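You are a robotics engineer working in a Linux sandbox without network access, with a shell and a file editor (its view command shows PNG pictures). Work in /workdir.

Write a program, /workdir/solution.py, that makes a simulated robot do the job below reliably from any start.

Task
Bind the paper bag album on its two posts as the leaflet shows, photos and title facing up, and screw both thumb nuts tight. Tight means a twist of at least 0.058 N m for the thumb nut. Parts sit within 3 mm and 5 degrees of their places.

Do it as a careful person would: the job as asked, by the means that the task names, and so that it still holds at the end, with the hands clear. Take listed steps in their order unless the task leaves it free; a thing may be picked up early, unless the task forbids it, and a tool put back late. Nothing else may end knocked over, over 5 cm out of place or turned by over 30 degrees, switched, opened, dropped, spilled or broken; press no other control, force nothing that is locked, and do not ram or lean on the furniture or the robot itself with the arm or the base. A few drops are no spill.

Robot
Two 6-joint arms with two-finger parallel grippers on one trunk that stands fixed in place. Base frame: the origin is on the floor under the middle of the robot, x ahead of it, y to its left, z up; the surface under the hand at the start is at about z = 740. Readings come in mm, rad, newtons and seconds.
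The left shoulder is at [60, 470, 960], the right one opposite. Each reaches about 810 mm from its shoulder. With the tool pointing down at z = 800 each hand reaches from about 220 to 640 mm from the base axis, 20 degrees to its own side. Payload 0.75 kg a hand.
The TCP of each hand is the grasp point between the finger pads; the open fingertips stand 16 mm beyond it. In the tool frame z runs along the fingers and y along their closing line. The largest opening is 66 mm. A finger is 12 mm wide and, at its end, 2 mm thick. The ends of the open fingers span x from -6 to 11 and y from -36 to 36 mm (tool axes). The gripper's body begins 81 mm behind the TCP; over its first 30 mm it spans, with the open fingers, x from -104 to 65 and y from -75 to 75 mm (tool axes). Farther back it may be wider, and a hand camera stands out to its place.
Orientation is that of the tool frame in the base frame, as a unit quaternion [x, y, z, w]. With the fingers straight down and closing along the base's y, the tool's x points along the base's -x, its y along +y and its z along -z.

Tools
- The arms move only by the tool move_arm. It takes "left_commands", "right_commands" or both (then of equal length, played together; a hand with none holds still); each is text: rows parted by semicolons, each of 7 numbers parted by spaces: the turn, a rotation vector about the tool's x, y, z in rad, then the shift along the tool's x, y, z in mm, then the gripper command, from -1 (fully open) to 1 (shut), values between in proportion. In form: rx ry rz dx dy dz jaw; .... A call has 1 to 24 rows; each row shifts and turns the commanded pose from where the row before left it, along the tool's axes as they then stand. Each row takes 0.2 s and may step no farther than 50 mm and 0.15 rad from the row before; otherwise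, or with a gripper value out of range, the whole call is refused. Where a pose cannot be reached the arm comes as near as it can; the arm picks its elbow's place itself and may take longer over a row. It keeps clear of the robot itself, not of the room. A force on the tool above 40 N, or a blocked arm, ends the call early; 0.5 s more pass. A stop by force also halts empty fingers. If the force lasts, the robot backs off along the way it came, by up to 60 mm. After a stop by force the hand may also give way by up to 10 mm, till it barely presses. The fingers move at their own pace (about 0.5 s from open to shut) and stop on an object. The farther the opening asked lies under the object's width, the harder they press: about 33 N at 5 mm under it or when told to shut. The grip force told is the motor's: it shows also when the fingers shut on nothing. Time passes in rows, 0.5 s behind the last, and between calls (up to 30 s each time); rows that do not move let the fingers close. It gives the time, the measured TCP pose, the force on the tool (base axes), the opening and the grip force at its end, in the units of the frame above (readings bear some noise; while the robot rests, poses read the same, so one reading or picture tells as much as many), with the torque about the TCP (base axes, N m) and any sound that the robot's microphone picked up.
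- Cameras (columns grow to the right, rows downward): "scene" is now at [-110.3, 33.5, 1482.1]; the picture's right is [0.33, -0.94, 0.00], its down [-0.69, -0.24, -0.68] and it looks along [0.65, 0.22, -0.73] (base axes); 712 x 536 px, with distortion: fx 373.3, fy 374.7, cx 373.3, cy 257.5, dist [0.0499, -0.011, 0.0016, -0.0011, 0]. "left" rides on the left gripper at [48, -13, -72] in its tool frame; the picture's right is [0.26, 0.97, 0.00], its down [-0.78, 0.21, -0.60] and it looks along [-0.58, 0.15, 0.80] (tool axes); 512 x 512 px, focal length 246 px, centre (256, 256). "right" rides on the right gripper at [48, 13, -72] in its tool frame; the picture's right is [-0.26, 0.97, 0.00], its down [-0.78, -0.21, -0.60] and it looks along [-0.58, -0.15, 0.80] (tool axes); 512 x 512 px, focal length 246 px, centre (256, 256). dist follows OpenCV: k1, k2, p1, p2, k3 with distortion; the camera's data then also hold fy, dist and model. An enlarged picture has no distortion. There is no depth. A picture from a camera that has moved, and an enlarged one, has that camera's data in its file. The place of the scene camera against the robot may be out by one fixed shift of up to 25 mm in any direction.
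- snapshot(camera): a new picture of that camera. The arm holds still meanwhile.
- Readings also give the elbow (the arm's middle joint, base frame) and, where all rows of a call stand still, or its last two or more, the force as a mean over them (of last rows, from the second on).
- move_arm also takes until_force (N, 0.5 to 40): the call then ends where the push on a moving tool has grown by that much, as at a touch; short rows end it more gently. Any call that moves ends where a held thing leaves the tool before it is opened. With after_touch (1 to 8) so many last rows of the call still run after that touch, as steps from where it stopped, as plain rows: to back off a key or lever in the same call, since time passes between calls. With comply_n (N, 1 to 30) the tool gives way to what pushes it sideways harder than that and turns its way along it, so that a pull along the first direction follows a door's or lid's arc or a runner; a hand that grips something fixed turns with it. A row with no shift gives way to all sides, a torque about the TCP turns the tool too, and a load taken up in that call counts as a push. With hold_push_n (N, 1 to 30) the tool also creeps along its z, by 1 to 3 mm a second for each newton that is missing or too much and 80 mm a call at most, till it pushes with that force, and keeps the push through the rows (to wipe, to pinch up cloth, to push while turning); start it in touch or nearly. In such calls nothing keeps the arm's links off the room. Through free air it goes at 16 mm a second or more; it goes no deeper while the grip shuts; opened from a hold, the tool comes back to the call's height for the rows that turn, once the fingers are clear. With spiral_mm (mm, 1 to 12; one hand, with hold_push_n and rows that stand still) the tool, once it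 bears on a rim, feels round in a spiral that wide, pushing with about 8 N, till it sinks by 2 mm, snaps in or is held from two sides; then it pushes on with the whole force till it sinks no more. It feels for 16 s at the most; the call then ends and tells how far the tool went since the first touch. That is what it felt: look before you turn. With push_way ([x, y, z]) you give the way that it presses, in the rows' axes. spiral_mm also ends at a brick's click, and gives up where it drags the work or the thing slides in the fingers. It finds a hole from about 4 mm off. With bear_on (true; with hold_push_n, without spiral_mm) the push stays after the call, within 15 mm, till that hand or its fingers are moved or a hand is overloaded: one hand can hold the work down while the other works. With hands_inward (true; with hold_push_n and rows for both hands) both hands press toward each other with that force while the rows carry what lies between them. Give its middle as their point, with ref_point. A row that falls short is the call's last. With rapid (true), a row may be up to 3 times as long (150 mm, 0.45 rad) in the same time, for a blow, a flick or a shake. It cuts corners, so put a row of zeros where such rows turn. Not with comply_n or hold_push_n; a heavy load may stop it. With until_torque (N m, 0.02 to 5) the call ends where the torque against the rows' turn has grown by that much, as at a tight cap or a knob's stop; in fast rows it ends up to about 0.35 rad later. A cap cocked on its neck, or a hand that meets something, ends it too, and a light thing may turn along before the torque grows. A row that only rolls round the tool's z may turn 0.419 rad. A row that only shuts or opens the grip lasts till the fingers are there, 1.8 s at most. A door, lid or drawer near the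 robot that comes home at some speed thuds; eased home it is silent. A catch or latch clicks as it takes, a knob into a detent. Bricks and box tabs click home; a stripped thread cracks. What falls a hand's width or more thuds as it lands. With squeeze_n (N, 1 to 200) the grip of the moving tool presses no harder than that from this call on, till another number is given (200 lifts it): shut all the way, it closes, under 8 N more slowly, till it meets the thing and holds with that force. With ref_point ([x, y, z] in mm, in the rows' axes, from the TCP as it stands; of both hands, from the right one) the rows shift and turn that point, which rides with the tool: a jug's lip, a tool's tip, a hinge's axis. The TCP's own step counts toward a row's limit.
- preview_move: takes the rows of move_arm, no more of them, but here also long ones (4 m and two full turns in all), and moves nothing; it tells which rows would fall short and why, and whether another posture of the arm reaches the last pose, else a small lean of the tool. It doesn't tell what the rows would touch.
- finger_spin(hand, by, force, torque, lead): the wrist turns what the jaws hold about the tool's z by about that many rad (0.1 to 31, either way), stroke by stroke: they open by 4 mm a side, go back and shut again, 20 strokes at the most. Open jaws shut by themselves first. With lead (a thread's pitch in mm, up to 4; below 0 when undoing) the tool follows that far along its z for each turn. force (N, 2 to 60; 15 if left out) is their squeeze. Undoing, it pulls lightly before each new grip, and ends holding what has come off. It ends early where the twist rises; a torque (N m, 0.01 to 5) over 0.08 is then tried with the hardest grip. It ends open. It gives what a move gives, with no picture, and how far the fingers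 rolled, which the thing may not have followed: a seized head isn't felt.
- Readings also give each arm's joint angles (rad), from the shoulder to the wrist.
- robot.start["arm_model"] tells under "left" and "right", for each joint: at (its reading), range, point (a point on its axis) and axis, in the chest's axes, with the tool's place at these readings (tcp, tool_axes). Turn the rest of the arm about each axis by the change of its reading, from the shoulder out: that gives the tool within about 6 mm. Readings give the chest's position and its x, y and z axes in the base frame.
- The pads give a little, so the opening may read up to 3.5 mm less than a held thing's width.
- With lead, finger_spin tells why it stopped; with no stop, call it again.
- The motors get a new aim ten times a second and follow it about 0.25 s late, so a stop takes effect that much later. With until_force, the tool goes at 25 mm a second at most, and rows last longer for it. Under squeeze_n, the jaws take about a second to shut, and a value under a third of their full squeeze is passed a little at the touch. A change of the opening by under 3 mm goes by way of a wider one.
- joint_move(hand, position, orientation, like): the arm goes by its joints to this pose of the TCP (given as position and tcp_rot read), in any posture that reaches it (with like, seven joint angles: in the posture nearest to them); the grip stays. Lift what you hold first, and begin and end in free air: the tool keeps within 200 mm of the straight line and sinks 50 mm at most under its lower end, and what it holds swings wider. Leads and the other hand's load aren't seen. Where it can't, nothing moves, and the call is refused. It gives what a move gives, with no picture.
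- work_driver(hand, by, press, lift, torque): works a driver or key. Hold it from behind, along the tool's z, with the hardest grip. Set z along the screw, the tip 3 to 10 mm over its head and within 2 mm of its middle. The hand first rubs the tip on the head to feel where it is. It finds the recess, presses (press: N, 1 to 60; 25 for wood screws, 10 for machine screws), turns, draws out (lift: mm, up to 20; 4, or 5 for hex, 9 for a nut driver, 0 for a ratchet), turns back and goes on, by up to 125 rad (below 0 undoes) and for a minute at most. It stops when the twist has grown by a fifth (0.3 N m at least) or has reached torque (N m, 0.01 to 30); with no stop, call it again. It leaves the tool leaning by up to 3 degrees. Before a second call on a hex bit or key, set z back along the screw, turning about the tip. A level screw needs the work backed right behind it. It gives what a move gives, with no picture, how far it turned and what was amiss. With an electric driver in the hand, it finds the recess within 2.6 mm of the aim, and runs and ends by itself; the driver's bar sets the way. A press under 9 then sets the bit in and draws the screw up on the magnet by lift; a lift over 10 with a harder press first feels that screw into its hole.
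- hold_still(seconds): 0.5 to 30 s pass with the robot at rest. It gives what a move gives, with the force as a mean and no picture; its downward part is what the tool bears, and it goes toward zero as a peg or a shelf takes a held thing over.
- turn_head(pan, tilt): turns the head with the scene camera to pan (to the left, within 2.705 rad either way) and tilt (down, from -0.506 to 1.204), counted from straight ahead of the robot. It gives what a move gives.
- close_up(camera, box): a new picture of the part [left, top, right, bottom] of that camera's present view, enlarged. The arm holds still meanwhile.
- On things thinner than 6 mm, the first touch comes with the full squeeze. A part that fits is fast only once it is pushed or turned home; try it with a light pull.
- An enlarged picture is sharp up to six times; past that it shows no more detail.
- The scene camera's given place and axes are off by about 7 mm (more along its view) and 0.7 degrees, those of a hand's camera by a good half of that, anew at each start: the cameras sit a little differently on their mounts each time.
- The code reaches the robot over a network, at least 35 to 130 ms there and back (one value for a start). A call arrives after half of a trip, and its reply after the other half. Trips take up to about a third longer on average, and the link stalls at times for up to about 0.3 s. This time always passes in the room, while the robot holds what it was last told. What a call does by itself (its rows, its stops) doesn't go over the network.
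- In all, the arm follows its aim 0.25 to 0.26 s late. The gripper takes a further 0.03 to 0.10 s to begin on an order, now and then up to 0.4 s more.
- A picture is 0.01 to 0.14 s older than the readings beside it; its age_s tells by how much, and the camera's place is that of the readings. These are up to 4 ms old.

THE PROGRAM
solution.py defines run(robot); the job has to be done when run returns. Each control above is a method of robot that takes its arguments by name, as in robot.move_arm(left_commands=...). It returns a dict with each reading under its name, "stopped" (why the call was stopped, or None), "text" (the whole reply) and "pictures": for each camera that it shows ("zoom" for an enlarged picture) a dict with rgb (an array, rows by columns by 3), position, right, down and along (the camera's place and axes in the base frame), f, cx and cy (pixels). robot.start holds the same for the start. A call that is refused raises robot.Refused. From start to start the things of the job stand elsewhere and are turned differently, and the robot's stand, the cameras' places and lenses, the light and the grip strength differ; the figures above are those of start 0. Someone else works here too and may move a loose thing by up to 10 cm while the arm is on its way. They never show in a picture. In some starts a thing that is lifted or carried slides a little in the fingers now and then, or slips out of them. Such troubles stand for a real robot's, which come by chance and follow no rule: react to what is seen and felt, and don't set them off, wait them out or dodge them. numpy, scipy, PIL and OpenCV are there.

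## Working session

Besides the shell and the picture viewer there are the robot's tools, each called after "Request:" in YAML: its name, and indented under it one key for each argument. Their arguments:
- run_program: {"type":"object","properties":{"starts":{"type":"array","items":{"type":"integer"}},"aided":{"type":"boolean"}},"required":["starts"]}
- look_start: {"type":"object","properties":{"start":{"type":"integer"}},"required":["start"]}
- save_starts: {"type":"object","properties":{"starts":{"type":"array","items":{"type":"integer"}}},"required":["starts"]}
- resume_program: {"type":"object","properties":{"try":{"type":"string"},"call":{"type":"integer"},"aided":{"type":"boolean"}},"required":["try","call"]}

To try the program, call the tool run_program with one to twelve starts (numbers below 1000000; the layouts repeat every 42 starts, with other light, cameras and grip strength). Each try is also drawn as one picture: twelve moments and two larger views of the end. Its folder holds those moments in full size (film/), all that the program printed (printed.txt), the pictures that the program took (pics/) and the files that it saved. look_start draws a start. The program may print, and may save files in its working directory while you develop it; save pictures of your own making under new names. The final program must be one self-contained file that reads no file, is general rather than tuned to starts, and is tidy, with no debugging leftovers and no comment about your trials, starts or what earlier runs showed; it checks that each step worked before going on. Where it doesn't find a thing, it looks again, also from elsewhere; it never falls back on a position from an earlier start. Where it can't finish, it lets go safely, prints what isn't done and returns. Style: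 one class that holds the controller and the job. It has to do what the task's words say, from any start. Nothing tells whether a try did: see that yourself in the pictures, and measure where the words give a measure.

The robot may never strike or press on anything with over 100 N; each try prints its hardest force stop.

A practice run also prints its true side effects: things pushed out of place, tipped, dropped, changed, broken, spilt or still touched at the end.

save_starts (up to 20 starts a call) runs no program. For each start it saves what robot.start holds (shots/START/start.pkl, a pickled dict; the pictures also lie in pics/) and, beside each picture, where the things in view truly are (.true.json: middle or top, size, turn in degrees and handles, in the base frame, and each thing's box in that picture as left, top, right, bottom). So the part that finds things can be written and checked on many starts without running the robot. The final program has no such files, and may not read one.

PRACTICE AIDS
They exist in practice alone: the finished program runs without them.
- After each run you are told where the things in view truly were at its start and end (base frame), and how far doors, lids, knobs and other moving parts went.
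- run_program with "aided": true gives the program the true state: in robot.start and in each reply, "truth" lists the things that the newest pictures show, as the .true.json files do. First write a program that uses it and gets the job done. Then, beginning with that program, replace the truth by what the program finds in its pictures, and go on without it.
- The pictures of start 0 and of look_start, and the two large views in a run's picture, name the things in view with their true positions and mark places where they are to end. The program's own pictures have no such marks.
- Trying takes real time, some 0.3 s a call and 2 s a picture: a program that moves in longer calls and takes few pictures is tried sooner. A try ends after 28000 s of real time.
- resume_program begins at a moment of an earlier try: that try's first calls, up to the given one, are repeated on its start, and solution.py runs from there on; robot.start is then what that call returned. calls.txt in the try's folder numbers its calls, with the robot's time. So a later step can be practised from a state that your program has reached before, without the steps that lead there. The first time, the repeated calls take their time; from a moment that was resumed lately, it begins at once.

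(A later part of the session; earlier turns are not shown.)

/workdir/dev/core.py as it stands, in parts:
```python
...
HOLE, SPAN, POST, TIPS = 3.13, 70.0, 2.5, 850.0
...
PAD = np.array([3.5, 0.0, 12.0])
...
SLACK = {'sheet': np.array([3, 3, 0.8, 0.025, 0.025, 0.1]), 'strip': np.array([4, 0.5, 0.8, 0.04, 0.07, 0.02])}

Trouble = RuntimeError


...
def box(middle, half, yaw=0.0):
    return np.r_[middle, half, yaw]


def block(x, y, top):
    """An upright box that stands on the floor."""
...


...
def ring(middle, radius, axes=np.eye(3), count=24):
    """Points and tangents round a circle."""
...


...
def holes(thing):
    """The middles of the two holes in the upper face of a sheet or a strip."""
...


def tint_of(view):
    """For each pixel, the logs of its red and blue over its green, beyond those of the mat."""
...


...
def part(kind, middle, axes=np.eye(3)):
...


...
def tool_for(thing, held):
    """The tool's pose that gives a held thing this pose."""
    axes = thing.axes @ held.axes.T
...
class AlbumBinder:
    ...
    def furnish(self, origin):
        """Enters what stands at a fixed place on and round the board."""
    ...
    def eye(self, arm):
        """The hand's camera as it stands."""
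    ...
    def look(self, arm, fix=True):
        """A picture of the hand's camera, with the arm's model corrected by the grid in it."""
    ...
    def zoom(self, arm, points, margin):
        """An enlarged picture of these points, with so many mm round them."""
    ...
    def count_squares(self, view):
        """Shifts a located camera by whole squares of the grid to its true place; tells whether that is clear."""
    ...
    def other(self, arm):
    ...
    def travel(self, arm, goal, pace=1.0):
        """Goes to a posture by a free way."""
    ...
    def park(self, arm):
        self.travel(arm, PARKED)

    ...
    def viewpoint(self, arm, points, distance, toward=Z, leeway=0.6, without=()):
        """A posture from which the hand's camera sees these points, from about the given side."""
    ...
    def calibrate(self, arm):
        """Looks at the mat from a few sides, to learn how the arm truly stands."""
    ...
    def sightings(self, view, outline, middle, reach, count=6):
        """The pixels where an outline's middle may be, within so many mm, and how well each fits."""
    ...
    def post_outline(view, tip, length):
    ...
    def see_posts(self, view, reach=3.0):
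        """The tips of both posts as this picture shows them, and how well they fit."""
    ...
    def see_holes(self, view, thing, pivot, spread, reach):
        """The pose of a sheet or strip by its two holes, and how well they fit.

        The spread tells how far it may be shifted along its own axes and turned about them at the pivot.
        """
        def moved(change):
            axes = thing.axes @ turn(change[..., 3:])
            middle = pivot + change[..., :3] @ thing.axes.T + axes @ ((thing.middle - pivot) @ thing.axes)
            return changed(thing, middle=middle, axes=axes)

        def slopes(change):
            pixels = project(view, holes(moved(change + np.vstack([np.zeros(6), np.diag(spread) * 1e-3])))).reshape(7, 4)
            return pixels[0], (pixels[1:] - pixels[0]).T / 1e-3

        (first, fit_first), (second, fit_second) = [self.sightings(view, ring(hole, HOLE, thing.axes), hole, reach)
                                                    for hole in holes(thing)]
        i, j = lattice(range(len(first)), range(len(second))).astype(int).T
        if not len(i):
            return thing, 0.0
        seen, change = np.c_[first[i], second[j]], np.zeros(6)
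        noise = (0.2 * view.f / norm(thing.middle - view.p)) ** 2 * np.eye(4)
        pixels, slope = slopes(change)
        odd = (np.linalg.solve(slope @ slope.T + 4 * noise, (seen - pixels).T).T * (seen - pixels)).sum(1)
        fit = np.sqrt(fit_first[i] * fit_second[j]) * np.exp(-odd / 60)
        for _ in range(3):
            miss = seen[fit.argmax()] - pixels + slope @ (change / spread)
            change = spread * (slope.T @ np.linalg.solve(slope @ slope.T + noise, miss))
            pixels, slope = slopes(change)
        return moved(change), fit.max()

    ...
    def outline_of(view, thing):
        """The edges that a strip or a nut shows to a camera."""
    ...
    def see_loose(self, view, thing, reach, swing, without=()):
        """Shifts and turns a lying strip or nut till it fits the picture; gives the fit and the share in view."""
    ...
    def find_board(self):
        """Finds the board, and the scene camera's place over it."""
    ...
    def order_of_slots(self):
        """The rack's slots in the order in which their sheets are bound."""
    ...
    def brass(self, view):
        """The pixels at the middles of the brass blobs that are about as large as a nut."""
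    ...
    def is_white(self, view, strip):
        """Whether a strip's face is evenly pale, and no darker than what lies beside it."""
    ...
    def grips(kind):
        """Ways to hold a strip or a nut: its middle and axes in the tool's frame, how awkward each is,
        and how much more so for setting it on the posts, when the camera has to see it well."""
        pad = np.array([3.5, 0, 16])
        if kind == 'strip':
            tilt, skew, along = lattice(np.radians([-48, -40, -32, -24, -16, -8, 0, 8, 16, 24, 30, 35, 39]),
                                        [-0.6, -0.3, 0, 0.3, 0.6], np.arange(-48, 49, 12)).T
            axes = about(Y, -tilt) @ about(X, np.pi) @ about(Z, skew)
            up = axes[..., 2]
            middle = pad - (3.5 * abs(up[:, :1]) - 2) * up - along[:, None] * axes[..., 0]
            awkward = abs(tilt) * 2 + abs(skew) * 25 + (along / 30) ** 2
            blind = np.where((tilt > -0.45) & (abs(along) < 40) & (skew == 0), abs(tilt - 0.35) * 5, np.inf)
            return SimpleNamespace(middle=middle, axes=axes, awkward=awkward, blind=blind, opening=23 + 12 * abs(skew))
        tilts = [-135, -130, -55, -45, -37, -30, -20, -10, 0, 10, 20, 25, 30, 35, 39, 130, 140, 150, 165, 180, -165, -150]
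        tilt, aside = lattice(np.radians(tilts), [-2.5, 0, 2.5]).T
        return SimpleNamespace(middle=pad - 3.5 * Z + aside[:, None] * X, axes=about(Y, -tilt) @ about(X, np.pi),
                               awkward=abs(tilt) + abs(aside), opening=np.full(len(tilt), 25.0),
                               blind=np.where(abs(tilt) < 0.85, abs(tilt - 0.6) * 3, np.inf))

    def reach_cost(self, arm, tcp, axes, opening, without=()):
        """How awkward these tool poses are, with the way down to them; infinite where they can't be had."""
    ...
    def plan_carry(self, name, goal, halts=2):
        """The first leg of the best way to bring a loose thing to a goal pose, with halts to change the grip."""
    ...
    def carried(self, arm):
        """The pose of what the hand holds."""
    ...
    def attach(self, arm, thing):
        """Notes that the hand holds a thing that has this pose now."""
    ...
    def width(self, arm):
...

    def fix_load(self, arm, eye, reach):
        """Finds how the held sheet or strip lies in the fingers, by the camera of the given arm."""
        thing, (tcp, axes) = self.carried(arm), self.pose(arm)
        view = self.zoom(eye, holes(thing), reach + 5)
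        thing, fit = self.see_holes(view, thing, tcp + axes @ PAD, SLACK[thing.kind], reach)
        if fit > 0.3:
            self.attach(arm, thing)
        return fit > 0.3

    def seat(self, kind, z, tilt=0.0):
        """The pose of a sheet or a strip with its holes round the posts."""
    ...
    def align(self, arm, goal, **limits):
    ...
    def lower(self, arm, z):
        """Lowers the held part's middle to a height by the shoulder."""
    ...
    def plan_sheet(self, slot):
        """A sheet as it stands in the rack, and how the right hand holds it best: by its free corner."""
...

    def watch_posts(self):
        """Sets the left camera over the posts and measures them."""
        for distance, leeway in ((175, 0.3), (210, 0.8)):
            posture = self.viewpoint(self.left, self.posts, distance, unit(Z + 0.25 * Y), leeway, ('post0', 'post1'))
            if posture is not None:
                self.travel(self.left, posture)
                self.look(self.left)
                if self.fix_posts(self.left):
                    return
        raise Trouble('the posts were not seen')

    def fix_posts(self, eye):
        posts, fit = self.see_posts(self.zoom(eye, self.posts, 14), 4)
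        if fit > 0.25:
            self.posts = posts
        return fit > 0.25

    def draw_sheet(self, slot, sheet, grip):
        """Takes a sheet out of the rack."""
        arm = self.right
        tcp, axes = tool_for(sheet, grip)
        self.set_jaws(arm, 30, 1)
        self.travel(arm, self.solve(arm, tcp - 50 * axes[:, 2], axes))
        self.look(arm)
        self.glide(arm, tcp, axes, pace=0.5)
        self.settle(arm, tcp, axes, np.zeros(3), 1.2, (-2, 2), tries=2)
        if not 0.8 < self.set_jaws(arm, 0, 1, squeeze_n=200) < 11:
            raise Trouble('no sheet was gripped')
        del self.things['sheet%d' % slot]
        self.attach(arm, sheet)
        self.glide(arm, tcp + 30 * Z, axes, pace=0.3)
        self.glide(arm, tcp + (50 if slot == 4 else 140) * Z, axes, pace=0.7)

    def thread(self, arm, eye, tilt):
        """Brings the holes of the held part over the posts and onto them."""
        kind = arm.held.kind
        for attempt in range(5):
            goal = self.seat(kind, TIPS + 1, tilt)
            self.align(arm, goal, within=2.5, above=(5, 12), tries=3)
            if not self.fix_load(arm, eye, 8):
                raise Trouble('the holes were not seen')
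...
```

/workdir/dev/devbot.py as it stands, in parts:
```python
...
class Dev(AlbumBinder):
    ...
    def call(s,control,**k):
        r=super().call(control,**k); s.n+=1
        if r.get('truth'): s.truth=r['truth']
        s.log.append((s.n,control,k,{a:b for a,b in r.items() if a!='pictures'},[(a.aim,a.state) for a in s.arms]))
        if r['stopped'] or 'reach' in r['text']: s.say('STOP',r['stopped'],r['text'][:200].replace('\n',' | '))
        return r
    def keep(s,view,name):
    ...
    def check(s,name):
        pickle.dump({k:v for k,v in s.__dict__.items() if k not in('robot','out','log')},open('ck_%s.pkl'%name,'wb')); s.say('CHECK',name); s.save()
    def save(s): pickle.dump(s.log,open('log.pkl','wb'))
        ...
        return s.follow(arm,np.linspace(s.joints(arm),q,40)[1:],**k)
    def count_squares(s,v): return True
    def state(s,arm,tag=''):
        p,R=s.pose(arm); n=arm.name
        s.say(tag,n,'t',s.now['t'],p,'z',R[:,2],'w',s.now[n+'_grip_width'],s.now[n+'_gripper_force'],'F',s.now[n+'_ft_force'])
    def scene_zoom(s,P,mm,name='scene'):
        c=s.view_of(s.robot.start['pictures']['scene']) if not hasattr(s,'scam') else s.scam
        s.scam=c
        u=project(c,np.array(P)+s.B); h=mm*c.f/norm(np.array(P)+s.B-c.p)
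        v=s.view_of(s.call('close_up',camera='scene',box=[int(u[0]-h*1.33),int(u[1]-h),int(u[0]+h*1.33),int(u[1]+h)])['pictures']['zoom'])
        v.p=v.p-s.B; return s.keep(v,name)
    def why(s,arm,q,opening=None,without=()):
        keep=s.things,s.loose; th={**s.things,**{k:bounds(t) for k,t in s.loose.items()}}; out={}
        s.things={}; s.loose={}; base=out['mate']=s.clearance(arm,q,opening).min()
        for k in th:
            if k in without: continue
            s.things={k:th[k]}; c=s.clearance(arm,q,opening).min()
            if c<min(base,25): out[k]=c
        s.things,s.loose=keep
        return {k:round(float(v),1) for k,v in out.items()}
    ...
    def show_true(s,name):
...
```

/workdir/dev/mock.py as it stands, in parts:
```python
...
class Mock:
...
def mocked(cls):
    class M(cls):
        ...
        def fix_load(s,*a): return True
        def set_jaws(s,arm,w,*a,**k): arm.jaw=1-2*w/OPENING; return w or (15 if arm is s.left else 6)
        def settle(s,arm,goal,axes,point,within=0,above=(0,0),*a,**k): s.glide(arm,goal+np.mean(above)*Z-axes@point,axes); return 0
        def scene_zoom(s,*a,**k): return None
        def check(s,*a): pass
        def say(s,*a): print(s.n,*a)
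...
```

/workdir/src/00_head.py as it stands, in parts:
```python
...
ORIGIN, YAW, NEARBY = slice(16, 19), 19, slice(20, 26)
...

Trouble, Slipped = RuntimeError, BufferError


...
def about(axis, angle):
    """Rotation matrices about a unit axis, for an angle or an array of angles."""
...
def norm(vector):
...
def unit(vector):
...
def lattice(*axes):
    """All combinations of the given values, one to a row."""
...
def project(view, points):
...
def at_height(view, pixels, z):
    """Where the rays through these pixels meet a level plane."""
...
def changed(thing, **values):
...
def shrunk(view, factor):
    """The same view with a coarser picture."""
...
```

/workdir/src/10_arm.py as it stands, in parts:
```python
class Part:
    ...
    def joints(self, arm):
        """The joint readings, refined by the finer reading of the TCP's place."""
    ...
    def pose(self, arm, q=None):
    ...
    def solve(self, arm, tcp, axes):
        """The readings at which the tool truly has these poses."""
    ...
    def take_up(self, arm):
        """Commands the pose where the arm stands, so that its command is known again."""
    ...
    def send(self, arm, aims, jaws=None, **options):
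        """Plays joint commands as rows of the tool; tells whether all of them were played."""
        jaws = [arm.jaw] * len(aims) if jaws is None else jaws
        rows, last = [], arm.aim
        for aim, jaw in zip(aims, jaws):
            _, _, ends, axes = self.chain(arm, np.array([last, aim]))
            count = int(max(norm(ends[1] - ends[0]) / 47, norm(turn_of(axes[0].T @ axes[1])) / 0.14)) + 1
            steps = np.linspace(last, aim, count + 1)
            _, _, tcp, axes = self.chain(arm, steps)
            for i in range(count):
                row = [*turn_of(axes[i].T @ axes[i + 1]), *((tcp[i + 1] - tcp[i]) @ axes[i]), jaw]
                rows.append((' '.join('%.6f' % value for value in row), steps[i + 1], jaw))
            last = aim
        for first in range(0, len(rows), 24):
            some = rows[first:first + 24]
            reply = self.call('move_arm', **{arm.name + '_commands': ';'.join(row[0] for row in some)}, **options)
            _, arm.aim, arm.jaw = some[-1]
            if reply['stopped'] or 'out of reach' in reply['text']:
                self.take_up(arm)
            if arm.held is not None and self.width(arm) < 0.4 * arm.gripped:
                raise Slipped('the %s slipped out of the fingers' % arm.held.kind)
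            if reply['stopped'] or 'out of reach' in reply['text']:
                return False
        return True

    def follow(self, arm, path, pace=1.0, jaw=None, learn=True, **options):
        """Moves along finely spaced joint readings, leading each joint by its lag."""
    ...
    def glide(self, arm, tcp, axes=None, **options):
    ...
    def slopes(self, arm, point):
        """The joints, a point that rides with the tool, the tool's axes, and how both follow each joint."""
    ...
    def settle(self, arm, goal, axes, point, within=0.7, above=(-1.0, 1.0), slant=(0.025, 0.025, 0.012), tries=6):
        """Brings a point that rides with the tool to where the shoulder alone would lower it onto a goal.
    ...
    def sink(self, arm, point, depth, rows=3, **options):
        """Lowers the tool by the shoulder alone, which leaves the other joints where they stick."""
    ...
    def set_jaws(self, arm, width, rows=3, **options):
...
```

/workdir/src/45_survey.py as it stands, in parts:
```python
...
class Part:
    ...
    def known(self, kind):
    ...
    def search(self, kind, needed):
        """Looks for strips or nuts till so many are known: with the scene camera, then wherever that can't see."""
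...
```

```bash
cd /workdir; python3 - <<'E'
p='/workdir/src/00_head.py'; s=open(p).read()
s=s.replace("Trouble, Slipped = RuntimeError, BufferError\n","Trouble = RuntimeError\n"); open(p,'w').write(s)
p='/workdir/src/10_arm.py'; s=open(p).read()
s=s.replace('''            if reply['stopped'] or 'out of reach' in reply['text']:
                self.take_up(arm)
            if arm.held is not None and self.width(arm) < 0.4 * arm.gripped:
                raise Slipped('the %s slipped out of the fingers' % arm.held.kind)
            if reply['stopped'] or 'out of reach' in reply['text']:
                return False
''','''            short = reply['stopped'] or 'out of reach' in reply['text']
            if short:
                self.take_up(arm)
            if arm.held is not None and self.width(arm) < 0.4 * arm.gripped:
                arm.held = arm.load = None
                raise Trouble('a part slipped out of the %s hand' % arm.name)
            if short:
                return False
''')
open(p,'w').write(s)

p='/workdir/src/50_grip.py'; s=open(p).read()
s=s.replace("blind=np.where(abs(tilt) < 0.85, abs(tilt - 0.6) * 3, np.inf))","blind=np.where(abs(tilt - 0.45) < 0.3, abs(tilt - 0.55) * 9, np.inf))")
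open(p,'w').write(s)

p='/workdir/src/40_match.py'; s=open(p).read()
s=s.replace("self.sightings(view, ring(hole, HOLE, thing.axes), hole, reach)\n","self.sightings(view, ring(hole, HOLE, thing.axes), hole, reach, 12)\n")
open(p,'w').write(s)

p='/workdir/src/60_hold.py'; s=open(p).read()
s=s.replace('''    def fix_load(self, arm, eye, reach):
        """Finds how the held sheet or strip lies in the fingers, by the camera of the given arm."""
        thing, (tcp, axes) = self.carried(arm), self.pose(arm)
        view = self.zoom(eye, holes(thing), reach + 5)
        thing, fit = self.see_holes(view, thing, tcp + axes @ PAD, SLACK[thing.kind], reach)
        if fit > 0.3:
            self.attach(arm, thing)
        return fit > 0.3
''','''    def grasp(self, arm, force):
        """Shuts the fingers and gives the width of what they hold."""
        arm.gripped = self.set_jaws(arm, 0, 1, squeeze_n=force)
        return arm.gripped

    def ungrasp(self, arm, width):
        arm.held = arm.load = None
        self.set_jaws(arm, width, 1)

    def fix_load(self, arm, eye, reach=8):
        """Finds how the held sheet or strip lies in the fingers, by the camera of the given arm."""
        thing, (tcp, axes) = self.carried(arm), self.pose(arm)
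        for reach, slack in ((reach, 1), (45 if thing.kind == 'sheet' else 22, 3)):
            view = self.zoom(eye, holes(thing), reach + 5)
            seen, fit = self.see_holes(view, thing, tcp + axes @ PAD, SLACK[thing.kind] * slack, reach)
            if fit > 0.3:
                return self.attach(arm, seen)
        raise Trouble('the holes of the held %s were not seen' % thing.kind)
''')
open(p,'w').write(s)

p='/workdir/src/70_sheets.py'; s=open(p).read()
a=s.index("    def watch_posts")
s=s[:a]+'''    def watch_posts(self):
        """Sets the left camera over the posts, measures them and tells what lies uppermost between them."""
        for distance, leeway in ((175, 0.3), (210, 0.8), (150, 0.6)):
            posture = self.viewpoint(self.left, self.posts, distance, unit(Z + 0.25 * Y), leeway, ('post0', 'post1'))
            if posture is not None:
                self.travel(self.left, posture)
                self.look(self.left)
                uppermost = self.fix_posts(self.left)
                if uppermost:
                    return uppermost
        raise Trouble('the posts were not seen')

    def fix_posts(self, eye):
        view = self.zoom(eye, self.posts, 14)
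        posts, fit = self.see_posts(view, 4)
        if fit < 0.25:
            return None
        self.posts = posts
        spine = posts.mean(0) + lattice(np.arange(-25, 26, 5), [-2, 0, 2], [self.top - TIPS])
        tints = cv2.remap(tint_of(view), project(view, spine)[None].astype(np.float32), None, cv2.INTER_LINEAR)[0]
        kinds = np.where(tints[:, 1] < -0.3, 'page', np.where(tints[:, 0] > 0.17, 'cover', 'strip'))
        return max(('page', 'cover', 'strip'), key=lambda kind: (kinds == kind).sum())

    def draw_sheet(self, slot):
        """Takes a sheet out of the rack."""
        arm, (sheet, grip) = self.right, self.plan_sheet(slot)
        tcp, axes = tool_for(sheet, grip)
        self.set_jaws(arm, 30, 1)
        self.travel(arm, self.solve(arm, tcp - 50 * axes[:, 2], axes))
        self.look(arm)
        self.glide(arm, tcp, axes, pace=0.5)
        self.settle(arm, tcp, axes, np.zeros(3), 1.2, (-2, 2), tries=2)
        if not 0.8 < self.grasp(arm, 200) < 11:
            raise Trouble('no sheet was gripped')
        del self.things['sheet%d' % slot]
        self.attach(arm, sheet)
        self.glide(arm, tcp + 30 * Z, axes, pace=0.3)
        self.glide(arm, tcp + (50 if slot == 4 else 140) * Z, axes, pace=0.7)

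    def thread(self, arm, eye, tilt):
        """Brings the holes of the held part over the posts and onto them."""
        kind = arm.held.kind
        for attempt in range(5):
            goal = self.seat(kind, TIPS + 1, tilt)
            self.align(arm, goal, within=2.5, above=(5, 12), tries=3)
            self.fix_load(arm, eye)
            self.align(arm, goal, within=0.7, above=(2.5, 11))
            self.lower(arm, TIPS - 2)
            self.glide(arm, *tool_for(self.seat(kind, TIPS - 5, tilt), arm.held), pace=0.1, learn=False)
            self.fix_load(arm, eye)
            miss = holes(self.carried(arm)) - self.posts
            if (norm(miss[:, :2]) < 3.5).all() and (miss[:, 2] < 1).all():
                return
            self.glide(arm, *tool_for(self.seat(kind, TIPS + 8, tilt), arm.held), pace=0.2, learn=False)
        raise Trouble('the holes did not go onto the posts')

    def add_layer(self):
        self.top += 4
        self.things['stack'] = block((-18, 98), (-64, 64), self.top + 3)

    def bind_sheet(self, slot):
        arm, tilt = self.right, 0.15 if slot == 4 else 0.1
        if arm.held is None:
            self.draw_sheet(slot)
        tcp, axes = tool_for(self.seat('sheet', TIPS + 24, tilt), arm.held)
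        self.travel(arm, self.solve(arm, tcp - 14 * Y, axes))
        self.look(self.left)
        self.fix_load(arm, self.left, 25)
        self.thread(arm, self.left, tilt)
        self.ungrasp(arm, 14)
        tcp, axes = self.pose(arm)
        self.glide(arm, tcp - 45 * axes[:, 2], axes, pace=0.4)
        if self.fix_posts(self.left) != ('cover' if slot == 4 else 'page'):
            raise Trouble('a sheet does not lie on the posts')
        self.add_layer()
'''
open(p,'w').write(s)
E
cat > src/75_loose.py <<'E'
#FUNC
class Part:
    # ----------------------------------------------------------- loose things

    def choose(self, kind, goal):
        """The plan for the loose thing of this kind that is easiest to bring to a goal."""
        for halts in (0, 2):
            plan = min((self.plan_carry(name, goal, halts) for name in self.known(kind)), key=lambda plan: plan.cost)
            if plan.cost < 10:
                break
        if not np.isfinite(plan.cost):
            raise Trouble('no %s can be reached' % kind)
        return plan

    def approach(self, plan):
        """Brings the open hand over a loose thing and looks whether it still lies there."""
        arm, strip = plan.arm, plan.held.kind == 'strip'
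        self.park(self.other(arm))
        self.set_jaws(arm, plan.opening, 1)
        tcp, axes = tool_for(plan.taken, plan.held)
        self.travel(arm, self.solve(arm, tcp + 35 * Z, axes))
        self.look(arm)
        view = self.zoom(arm, self.outline_of(self.eye(arm), plan.taken)[:, 0], 12)
        seen, fit, share = self.see_loose(view, plan.taken, 5 if strip else 3, 0.06 * strip, [plan.name])
        if share < 0.3:
            return True
        plan.taken = seen
        if strip:
            return fit > 0.45 and self.is_white(view, seen)
        return fit > 0.28 and (norm(at_height(view, self.brass(view), seen.middle[2]) - seen.middle) < 10).any()

    def take(self, plan):
        """Grips a loose thing and lifts it."""
        arm, thing, point = plan.arm, plan.taken, plan.held.middle
        tcp, axes = tool_for(thing, plan.held)
        self.glide(arm, tcp + 16 * Z, axes, pace=0.4)
        self.settle(arm, thing.middle + 16 * Z, axes, point, 1.5, (-4, 4), tries=2)
        self.glide(arm, tcp + 2 * Z, axes, pace=0.2)
        self.settle(arm, thing.middle, axes, point, 1.5, (0, 6), (0.04, 0.04, 0.03), tries=2)
        self.sink(arm, point, self.slopes(arm, point)[1][2] - thing.middle[2] + (thing.kind == 'strip'))
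        if not 12 < self.grasp(arm, 14) < 23:
            self.release(arm, plan.opening)
            return False
        self.attach(arm, thing)
        arm.held.middle[1] = point[1]
        del self.loose[plan.name]
        self.glide(arm, tcp + 35 * Z, axes, pace=0.4)
        return True

    def release(self, arm, width):
        """Opens the fingers and lifts them clear."""
        self.ungrasp(arm, width)
        tcp, _ = self.pose(arm)
        self.glide(arm, tcp + (35 if tcp[2] < 800 else max(890 - tcp[2], 25)) * Z, pace=0.5)

    def put_down(self, arm, place):
        tcp, axes = tool_for(place, arm.held)
        self.travel(arm, self.solve(arm, tcp + 35 * Z, axes))
        self.look(arm)
        self.glide(arm, tcp + 3 * Z, axes, pace=0.3)
        self.lower(arm, place.middle[2] - 0.5)
        self.release(arm, 26)

    def fetch(self, kind, goal, needed):
        """Takes a strip or a nut in a grip that suits the goal; gives the arm and the pose to give the thing there."""
        for attempt in range(8):
            if attempt or len(self.known(kind)) < needed or kind == 'nut':
                self.search(kind, needed)
            plan = self.choose(kind, goal)
            if not (self.approach(plan) and self.take(plan)):
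                del self.loose[plan.name]
            elif plan.final:
                return plan.arm, plan.placed
            else:
                self.put_down(plan.arm, plan.placed)
        raise Trouble('no %s could be taken' % kind)

    def bind_strip(self, needed):
        arm, placed = self.fetch('strip', self.seat('strip', TIPS - 4), needed)
        if placed.axes[0, 0] < 0:
            self.attach(arm, changed(self.carried(arm), axes=self.carried(arm).axes @ about(Z, np.pi)))
        self.travel(arm, self.solve(arm, *tool_for(self.seat('strip', TIPS + 16), arm.held)))
        self.look(arm)
        self.thread(arm, arm, 0)
        self.glide(arm, *tool_for(self.seat('strip', min(self.top + 8, TIPS - 6)), arm.held), pace=0.25, learn=False)
        self.release(arm, 24)
        if arm is self.right:
            self.park(arm)
        if self.watch_posts() != 'strip':
            raise Trouble('a strip does not lie on the posts')
        self.add_layer()
E
cat > src/80_nuts.py <<'E'
# The height of a nut's middle when it rests on a post's tip, and when it has sunk to the thread.
PERCHED, STARTED = TIPS + 6.5, TIPS + 2.8
#FUNC
class Part:
    # --------------------------------------------------------------- the nuts

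    def fix_post(self, view, index):
        tip = self.posts[index]
        pixels, fit = self.sightings(view, self.post_outline(view, tip, TIPS - self.top), tip, 3.5, 1)
        if fit.sum() < 0.25:
            raise Trouble('a post was not seen')
        self.posts[index] = at_height(view, pixels[0], TIPS)

    def fix_nut(self, arm, view):
        """Finds where the held nut is, by the hand's own camera."""
        nut, found = self.carried(arm), []
        view = shrunk(view, 2)
        for rise in np.arange(-3.0, 3.1):
            guess = changed(nut, middle=nut.middle + rise * unit(view.p - nut.middle))
            pixels, fit = self.sightings(view, self.outline_of(view, guess), guess.middle, 6, 1)
            found += [(worth - 0.004 * rise ** 2, at_height(view, pixel, guess.middle[2])) for pixel, worth in zip(pixels, fit)]
        fit, middle = max(found, key=lambda each: each[0], default=(0, None))
        if fit < 0.2:
            raise Trouble('the held nut was not seen')
        self.attach(arm, changed(nut, middle=middle))
        return fit

    def set_nut(self, arm, index, axes):
        """Lowers the held nut onto a post, till it rests on the thread."""
        back = -17 * unit((axes @ arm.held.axes.T)[:, 0] * [1, 1, 0])

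        def over(z, aside=0):
            return part('nut', np.r_[self.posts[index, :2], z] + aside, axes)

        self.travel(arm, self.solve(arm, *tool_for(over(PERCHED + 14, back), arm.held)))
        for attempt in range(5):
            self.look(arm)
            self.align(arm, over(PERCHED, back), within=2.5, above=(4, 10), tries=2)
            view = self.zoom(arm, [self.posts[index], self.carried(arm).middle], 15)
            self.fix_post(view, index)
            self.fix_nut(arm, view)
            self.align(arm, over(PERCHED), within=0.6, above=(2.5, 9), tries=8)
            self.lower(arm, STARTED - 0.5)
            self.lower(arm, STARTED - 1.5)
            self.fix_nut(arm, self.zoom(arm, [self.carried(arm).middle], 15))
            miss = self.carried(arm).middle - over(STARTED).middle
            self.say('  nut miss', miss)
            if norm(miss[:2]) < 1.3 and miss[2] < 2.2:
                return self.release(arm, 28)
            self.glide(arm, self.pose(arm)[0] + 12 * Z, pace=0.2, learn=False)
        raise Trouble('a nut did not go onto its post')

    def plan_stroke(self, index):
        """The arm and the tool's axes along the handiest stroke that turns a nut down."""
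        middle, held = np.r_[self.posts[index, :2], STARTED - 1], PAD + 0.5 * Z
        step, found = np.pi / 36, []
        for tilt in np.radians([0, 10, -10, 20, -20, 28, -28, 36, -36, 44, -44, -51]):
            axes = about(Z, -step * np.arange(108)) @ about(X, np.pi) @ about(Y, tilt)
            for arm in self.arms:
                cost = self.reach_cost(arm, middle - axes @ held, axes, 30, ['post%d' % index])
                cost[1:][abs(np.diff(self.solve(arm, middle - axes @ held, axes), axis=0)).max(1) > 0.25] = np.inf
                for length in range(8, 31, 2):
                    worst = np.lib.stride_tricks.sliding_window_view(cost, length + 1).max(1)
                    first = worst.argmin()
                    found.append((np.log(length) - 1.2 * abs(tilt) - 0.12 * worst[first], arm, axes[first:first + length + 1]))
        worth, arm, axes = max(found, key=lambda each: each[0])
        if not np.isfinite(worth):
            raise Trouble('a nut cannot be turned from anywhere')
        return arm, axes, held

    def twist(self, arm):
        """The torque with which the hand turns a nut down."""
        axes = self.pose(arm)[1]
        return np.dot(self.now[arm.name + '_ft_torque'], axes[:, 2]) / axes[2, 2]

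    def turn_nut(self, arm, index, axes, held, force):
        """One stroke: grips the nut, turns it, opens and goes back."""
        middle = np.r_[self.posts[index, :2], STARTED - 1]
        self.settle(arm, middle, axes[0], held, 2.0, (-1.5, 1.5), (0.06, 0.06, 0.2), 3)
        if not 13 < self.grasp(arm, force) < 21:
            raise Trouble('a nut is not on its post')
        e0 = self.slopes(arm, held)[1] - middle; t0 = self.twist(arm)
        self.follow(arm, self.solve(arm, middle - 1.0 * Z - axes[1:] @ held, axes[1:]), 0.8, learn=False)
        twist = self.twist(arm)
        self.say('  stroke F%d w%.1f' % (force, arm.gripped), e0, self.slopes(arm, held)[1] - middle, 'tw %.3f %.3f' % (t0, twist),
                 'Tz %.2f' % self.now[arm.name + '_ft_torque'][2], 'lag', 1000 * (self.joints(arm) - arm.aim)[3:], self.now.get('sound') or '')
        self.set_jaws(arm, 29, 1)
        self.follow(arm, self.solve(arm, middle - axes[-2::-1] @ held, axes[-2::-1]))
        return twist

    def start_turning(self, index):
        arm, axes, held = self.plan_stroke(index)
        self.say('stroke', arm.name, len(axes) * 5 - 5, axes[0][:, 2])
        self.park(self.other(arm))
        self.set_jaws(arm, 29, 1)
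        tcp = np.r_[self.posts[index, :2], STARTED - 1] - axes[0] @ held
        self.travel(arm, self.solve(arm, tcp + 30 * Z, axes[0]))
        self.look(arm)
        self.glide(arm, tcp + 16 * Z, axes[0], pace=0.4)
        self.settle(arm, tcp + 16 * Z, axes[0], np.zeros(3), 1.5, (-3, 3), tries=2)
        self.glide(arm, tcp, axes[0], pace=0.2)
        return arm, axes, held
E
cat > src/90_job.py <<'E'
#FUNC
class Part:
    # ----------------------------------------------------------------- the job

    def prepare(self):
        """Finds the board and what lies on it, and learns how the arms stand to it."""
        self.things['table'] = block((200, 900), (-900, 900), 890)
        for arm in self.arms:
            self.take_up(arm)
        for arm in self.arms:
            self.park(arm)
        origin = self.find_board()
        for arm in self.arms:
            arm.state[ORIGIN] = origin
        self.furnish(origin)
        self.slots = self.order_of_slots()
        self.survey()
        for arm in (self.right, self.left):
            self.park(self.other(arm))
            self.calibrate(arm)
        self.watch_posts()
E
sed -i 's/        self.travel(arm, PARKED)/        if abs(self.joints(arm) - PARKED).max() > 0.08:\n            self.travel(arm, PARKED)/' src/30_plan.py
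python3 - <<'E'
p='/workdir/dev/devbot.py'; s=open(p).read()
s=s.replace("    def count_squares(s,v): return True\n","""    def count_squares(s,v):
        p=v.p.copy(); r=super().count_squares(v); s.say('  squares',r,(v.p-p)/25.4); return r
    def scene(s,P): return s.keep(super().scene(P),'scene')
    def see_nut(s,*a):
        x=super().see_nut(*a); s.say('  see_nut',x and (x.middle,x.axes[:,2],round(x.worth,2))); return x
    def fix_nut(s,arm,v):
        m=arm.held.middle; f=super().fix_nut(arm,v); s.say('  held nut fit %.2f'%f,arm.held.middle-m); return f
    def fix_post(s,v,i):
        m=s.posts[i].copy(); super().fix_post(v,i); s.say('  post moved',s.posts[i]-m)
    def fix_posts(s,*a):
        r=super().fix_posts(*a); s.say('  uppermost',r); return r
    def survey(s):
        super().survey(); s.say('  survey',*['%s%s'%(t.kind[0],t.middle.round().astype(int).tolist()) for t in s.loose.values()])
    def choose(s,*a):
        p=super().choose(*a); s.say('  plan',p.name,p.arm.name,'%.1f'%p.cost,'final' if p.final else p.placed.middle,p.taken.middle,'tool',tool_for(p.taken,p.held)[1][:,2]); return p
    def trueB(s):
        B=[t for t in s.truth if 'board' in t['name']][0]['centre']; s.B=np.array([B[0],B[1],0.])
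""")
s=s.replace("pickle.dump({k:v for k,v in s.__dict__.items() if k not in('robot','out','log')}","pickle.dump({k:v for k,v in s.__dict__.items() if k not in('robot','out','log')}")
s=s.replace("        if r['stopped'] or 'reach' in r['text']:","        if r.get('sound') or 'sound' in r['text'] or 'heard' in r['text']: s.say('SOUND',[l for l in r['text'].split('\\n') if 'sound' in l or 'heard' in l])\n        if r['stopped'] or 'reach' in r['text']:")
open(p,'w').write(s)
p='/workdir/dev/mock.py'; s=open(p).read()
s=s.replace("return w or (15 if arm is s.left else 6)","return w or (6 if k.get('squeeze_n')==200 else 16)")
open(p,'w').write(s)
E
cat > solution.py <<'E'
import sys,traceback; sys.path.insert(0,'/workdir/dev')
from devbot import *
def run(robot):
    b=Dev(robot); b.trueB()
    try:
      b.prepare(); b.say('origin',b.left.state[ORIGIN]-b.B,b.right.state[ORIGIN]-b.B,b.slots)
      for i,slot in enumerate(b.slots):
        b.say('SHEET',slot); b.bind_sheet(slot)
        if slot<4: b.say('STRIP'); b.bind_strip(4-i)
      b.check('stack')
      for i in (1,0):
        b.say('NUT',i); arm,placed=b.fetch('nut',part('nut',[*b.posts[i,:2],STARTED]),1+i)
        b.set_nut(arm,i,placed.axes); b.things['post%d'%i]=box([*b.posts[i,:2],850],[9,9,10]); b.check('nut%d'%i); b.show_true('nut')
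        arm,axes,held=b.start_turning(i); n=int(5.5*72/(len(axes)-1))
        for F in [8]*n+([8,8,12,12,17,17,25,25,200,200] if i==0 else [8,8]): b.turn_nut(arm,i,axes,held,F)
        b.release(arm,29); b.scene_zoom([30,0,830],90); b.show_true('nut')
    except Trouble as e: b.say('TROUBLE',traceback.format_exc()[-600:]); b.scene_zoom([0,0,780],300); print(e)
    finally: b.check('end')
E
python3 dev/build.py; python3 -c "
import sys; sys.path.insert(0,'dev'); import devbot"; python3 -m pyflakes dev/core.py 2>/dev/null | head
```

```text
(no output)
```

Request:
run_program:
  starts: [8,4,1,9]
  aided: true

```text
start 8: the program ran to its end; ended at 1177 s after 631 calls; force stops 0; side effects: none; picture: runs/025_start8/film.png
truly, at the start (base frame, mm): paper bag page middle [521.0, -155.0, 819.0], turned -180.0 degrees; spacer strip middle [373.0, 37.0, 760.0], turned -138.0 degrees; paper bag page middle [347.0, -155.0, 819.0], turned -180.0 degrees; spacer strip middle [430.0, 252.0, 760.0], turned -175.0 degrees; paper bag page middle [463.0, -155.0, 819.0], turned -180.0 degrees; spacer strip middle [325.0, 191.0, 760.0], turned -28.0 degrees; paper bag page middle [405.0, -155.0, 819.0], turned -180.0 degrees; spacer strip middle [580.0, 225.0, 760.0], turned 161.0 degrees; floral front cover middle [582.0, -155.0, 822.0], turned -18.0 degrees; thumb nut middle [466.0, -9.0, 765.0], turned 21.0 degrees; thumb nut middle [616.0, 403.0, 765.0], turned 107.0 degrees; post-bound back cover middle [505.0, 80.0, 826.0], turned -90.0 degrees; binding project board middle [465.0, 80.0, 774.0], turned -90.0 degrees
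truly, at the end (base frame, mm): paper bag page middle [506.0, 80.0, 810.0], turned -90.0 degrees; spacer strip middle [505.0, 132.0, 828.0], turned 90.0 degrees; paper bag page middle [506.0, 80.0, 818.0], turned -90.0 degrees; spacer strip middle [506.0, 132.0, 820.0], turned -90.0 degrees; paper bag page middle [506.0, 80.0, 826.0], turned -90.0 degrees; spacer strip middle [505.0, 132.0, 812.0], turned -90.0 degrees; paper bag page middle [505.0, 79.0, 834.0], turned -90.0 degrees; floral front cover middle [505.0, 79.0, 840.0], turned -90.0 degrees; thumb nut middle [470.0, 132.0, 848.0], turned -92.0 degrees; thumb nut middle [540.0, 132.0, 848.0], turned 65.0 degrees; post-bound back cover middle [505.0, 80.0, 826.0], turned -90.0 degrees; binding project board middle [465.0, 80.0, 774.0], turned -90.0 degrees; album binding leaflet middle [772.0, 21.0, 873.0], turned -94.0 degrees
a nut is not on its post

start 4: the program ran to its end; ended at 1181 s after 632 calls; force stops 0; side effects: none; picture: runs/025_start4/film.png
truly, at the start (base frame, mm): paper bag page middle [521.0, -255.0, 819.0], turned -180.0 degrees; spacer strip middle [388.0, -90.0, 760.0], turned -8.0 degrees; paper bag page middle [347.0, -255.0, 819.0], turned -180.0 degrees; spacer strip middle [319.0, 176.0, 760.0], turned 6.0 degrees; paper bag page middle [463.0, -255.0, 819.0], turned -180.0 degrees; spacer strip middle [377.0, 296.0, 760.0], turned 131.0 degrees; paper bag page middle [405.0, -255.0, 819.0], turned -180.0 degrees; spacer strip middle [395.0, 59.0, 760.0], turned -11.0 degrees; floral front cover middle [582.0, -255.0, 822.0], turned -20.0 degrees; thumb nut middle [457.0, -116.0, 765.0], turned -87.0 degrees; thumb nut middle [501.0, 294.0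, 765.0], turned 92.0 degrees; post-bound back cover middle [505.0, -20.0, 826.0], turned -90.0 degrees; binding project board middle [465.0, -20.0, 774.0], turned -90.0 degrees
truly, at the end (base frame, mm): paper bag page middle [505.0, -21.0, 810.0], turned -90.0 degrees; paper bag page middle [506.0, -20.0, 818.0], turned -90.0 degrees; spacer strip middle [505.0, 32.0, 820.0], turned -90.0 degrees; paper bag page middle [505.0, -21.0, 826.0], turned -91.0 degrees; spacer strip middle [505.0, 31.0, 828.0], turned 89.0 degrees; paper bag page middle [505.0, -20.0, 834.0], turned -91.0 degrees; spacer strip middle [506.0, 31.0, 812.0], turned 90.0 degrees; floral front cover middle [505.0, -21.0, 840.0], turned -91.0 degrees; thumb nut middle [471.0, 31.0, 848.0], turned -64.0 degrees; thumb nut middle [541.0, 31.0, 848.0], turned 37.0 degrees; post-bound back cover middle [506.0, -21.0, 826.0], turned -90.0 degrees; binding project board middle [465.0, -20.0, 774.0], turned -90.0 degrees; album binding leaflet middle [789.0, -104.0, 873.0], turned -98.0 degrees
a nut is not on its post

start 1: the program ran to its end; ended at 782 s after 508 calls; force stops 0; side effects: bind nut2 is still touched; picture: runs/025_start1/film.png
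truly, at the start (base frame, mm): paper bag page middle [521.0, -55.0, 819.0], turned -180.0 degrees; spacer strip middle [451.0, 310.0, 760.0], turned -144.0 degrees; paper bag page middle [347.0, -55.0, 819.0], turned -180.0 degrees; spacer strip middle [354.0, 183.0, 760.0], turned -95.0 degrees; paper bag page middle [463.0, -55.0, 819.0], turned -180.0 degrees; spacer strip middle [338.0, 349.0, 760.0], turned 31.0 degrees; paper bag page middle [405.0, -55.0, 819.0], turned -180.0 degrees; spacer strip middle [409.0, 473.0, 760.0], turned -37.0 degrees; floral front cover middle [582.0, -55.0, 822.0], turned -25.0 degrees; thumb nut middle [395.0, 64.0, 765.0], turned 133.0 degrees; thumb nut middle [426.0, 137.0, 765.0], turned -111.0 degrees; post-bound back cover middle [505.0, 180.0, 826.0], turned -90.0 degrees; binding project board middle [465.0, 180.0, 774.0], turned -90.0 degrees
truly, at the end (base frame, mm): paper bag page middle [487.0, 190.0, 817.0], turned -87.0 degrees; paper bag page middle [488.0, 190.0, 825.0], turned -87.0 degrees; spacer strip middle [485.0, 242.0, 821.0], turned 93.0 degrees; paper bag page middle [489.0, 189.0, 833.0], turned -88.0 degrees; spacer strip middle [485.0, 241.0, 829.0], turned -87.0 degrees; paper bag page middle [490.0, 188.0, 840.0], turned -87.0 degrees; spacer strip middle [487.0, 241.0, 837.0], turned 93.0 degrees; floral front cover middle [491.0, 188.0, 846.0], turned -86.0 degrees; thumb nut middle [523.0, 242.0, 855.0], turned -133.0 degrees; thumb nut middle [453.0, 237.0, 864.0], turned -113.0 degrees; post-bound back cover middle [490.0, 189.0, 833.0], turned -86.0 degrees; binding project board middle [465.0, 180.0, 774.0], turned -90.0 degrees; album binding leaflet middle [797.0, 141.0, 873.0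], turned -92.0 degrees
a post was not seen

start 9: the program ran to its end; ended at 1591 s after 828 calls; force stops 0; side effects: none; picture: runs/025_start9/film.png
truly, at the start (base frame, mm): paper bag page middle [571.0, -205.0, 819.0], turned -180.0 degrees; spacer strip middle [584.0, 327.0, 760.0], turned -9.0 degrees; paper bag page middle [397.0, -205.0, 819.0], turned -180.0 degrees; spacer strip middle [575.0, 178.0, 760.0], turned 30.0 degrees; paper bag page middle [513.0, -205.0, 819.0], turned -180.0 degrees; spacer strip middle [393.0, 158.0, 760.0], turned 178.0 degrees; paper bag page middle [455.0, -205.0, 819.0], turned -180.0 degrees; spacer strip middle [393.0, 332.0, 760.0], turned -150.0 degrees; floral front cover middle [632.0, -205.0, 822.0], turned -18.0 degrees; thumb nut middle [532.0, -70.0, 765.0], turned -135.0 degrees; thumb nut middle [630.0, 324.0, 765.0], turned 168.0 degrees; post-bound back cover middle [555.0, 30.0, 826.0], turned -90.0 degrees; binding project board middle [515.0, 30.0, 774.0], turned -90.0 degrees
truly, at the end (base frame, mm): paper bag page middle [555.0, 30.0, 810.0], turned -90.0 degrees; spacer strip middle [555.0, 82.0, 836.0], turned 90.0 degrees; paper bag page middle [554.0, 31.0, 818.0], turned -91.0 degrees; spacer strip middle [555.0, 83.0, 820.0], turned 90.0 degrees; paper bag page middle [554.0, 31.0, 826.0], turned -90.0 degrees; spacer strip middle [555.0, 82.0, 812.0], turned 90.0 degrees; paper bag page middle [554.0, 30.0, 834.0], turned -91.0 degrees; spacer strip middle [556.0, 82.0, 828.0], turned 89.0 degrees; floral front cover middle [557.0, 30.0, 840.0], turned -89.0 degrees; thumb nut middle [520.0, 82.0, 848.0], turned 17.0 degrees; thumb nut middle [590.0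, 82.0, 849.0], turned 177.0 degrees; post-bound back cover middle [555.0, 30.0, 826.0], turned -90.0 degrees; binding project board middle [515.0, 30.0, 774.0], turned -90.0 degrees; album binding leaflet middle [841.0, -21.0, 873.0], turned -103.0 degrees
```

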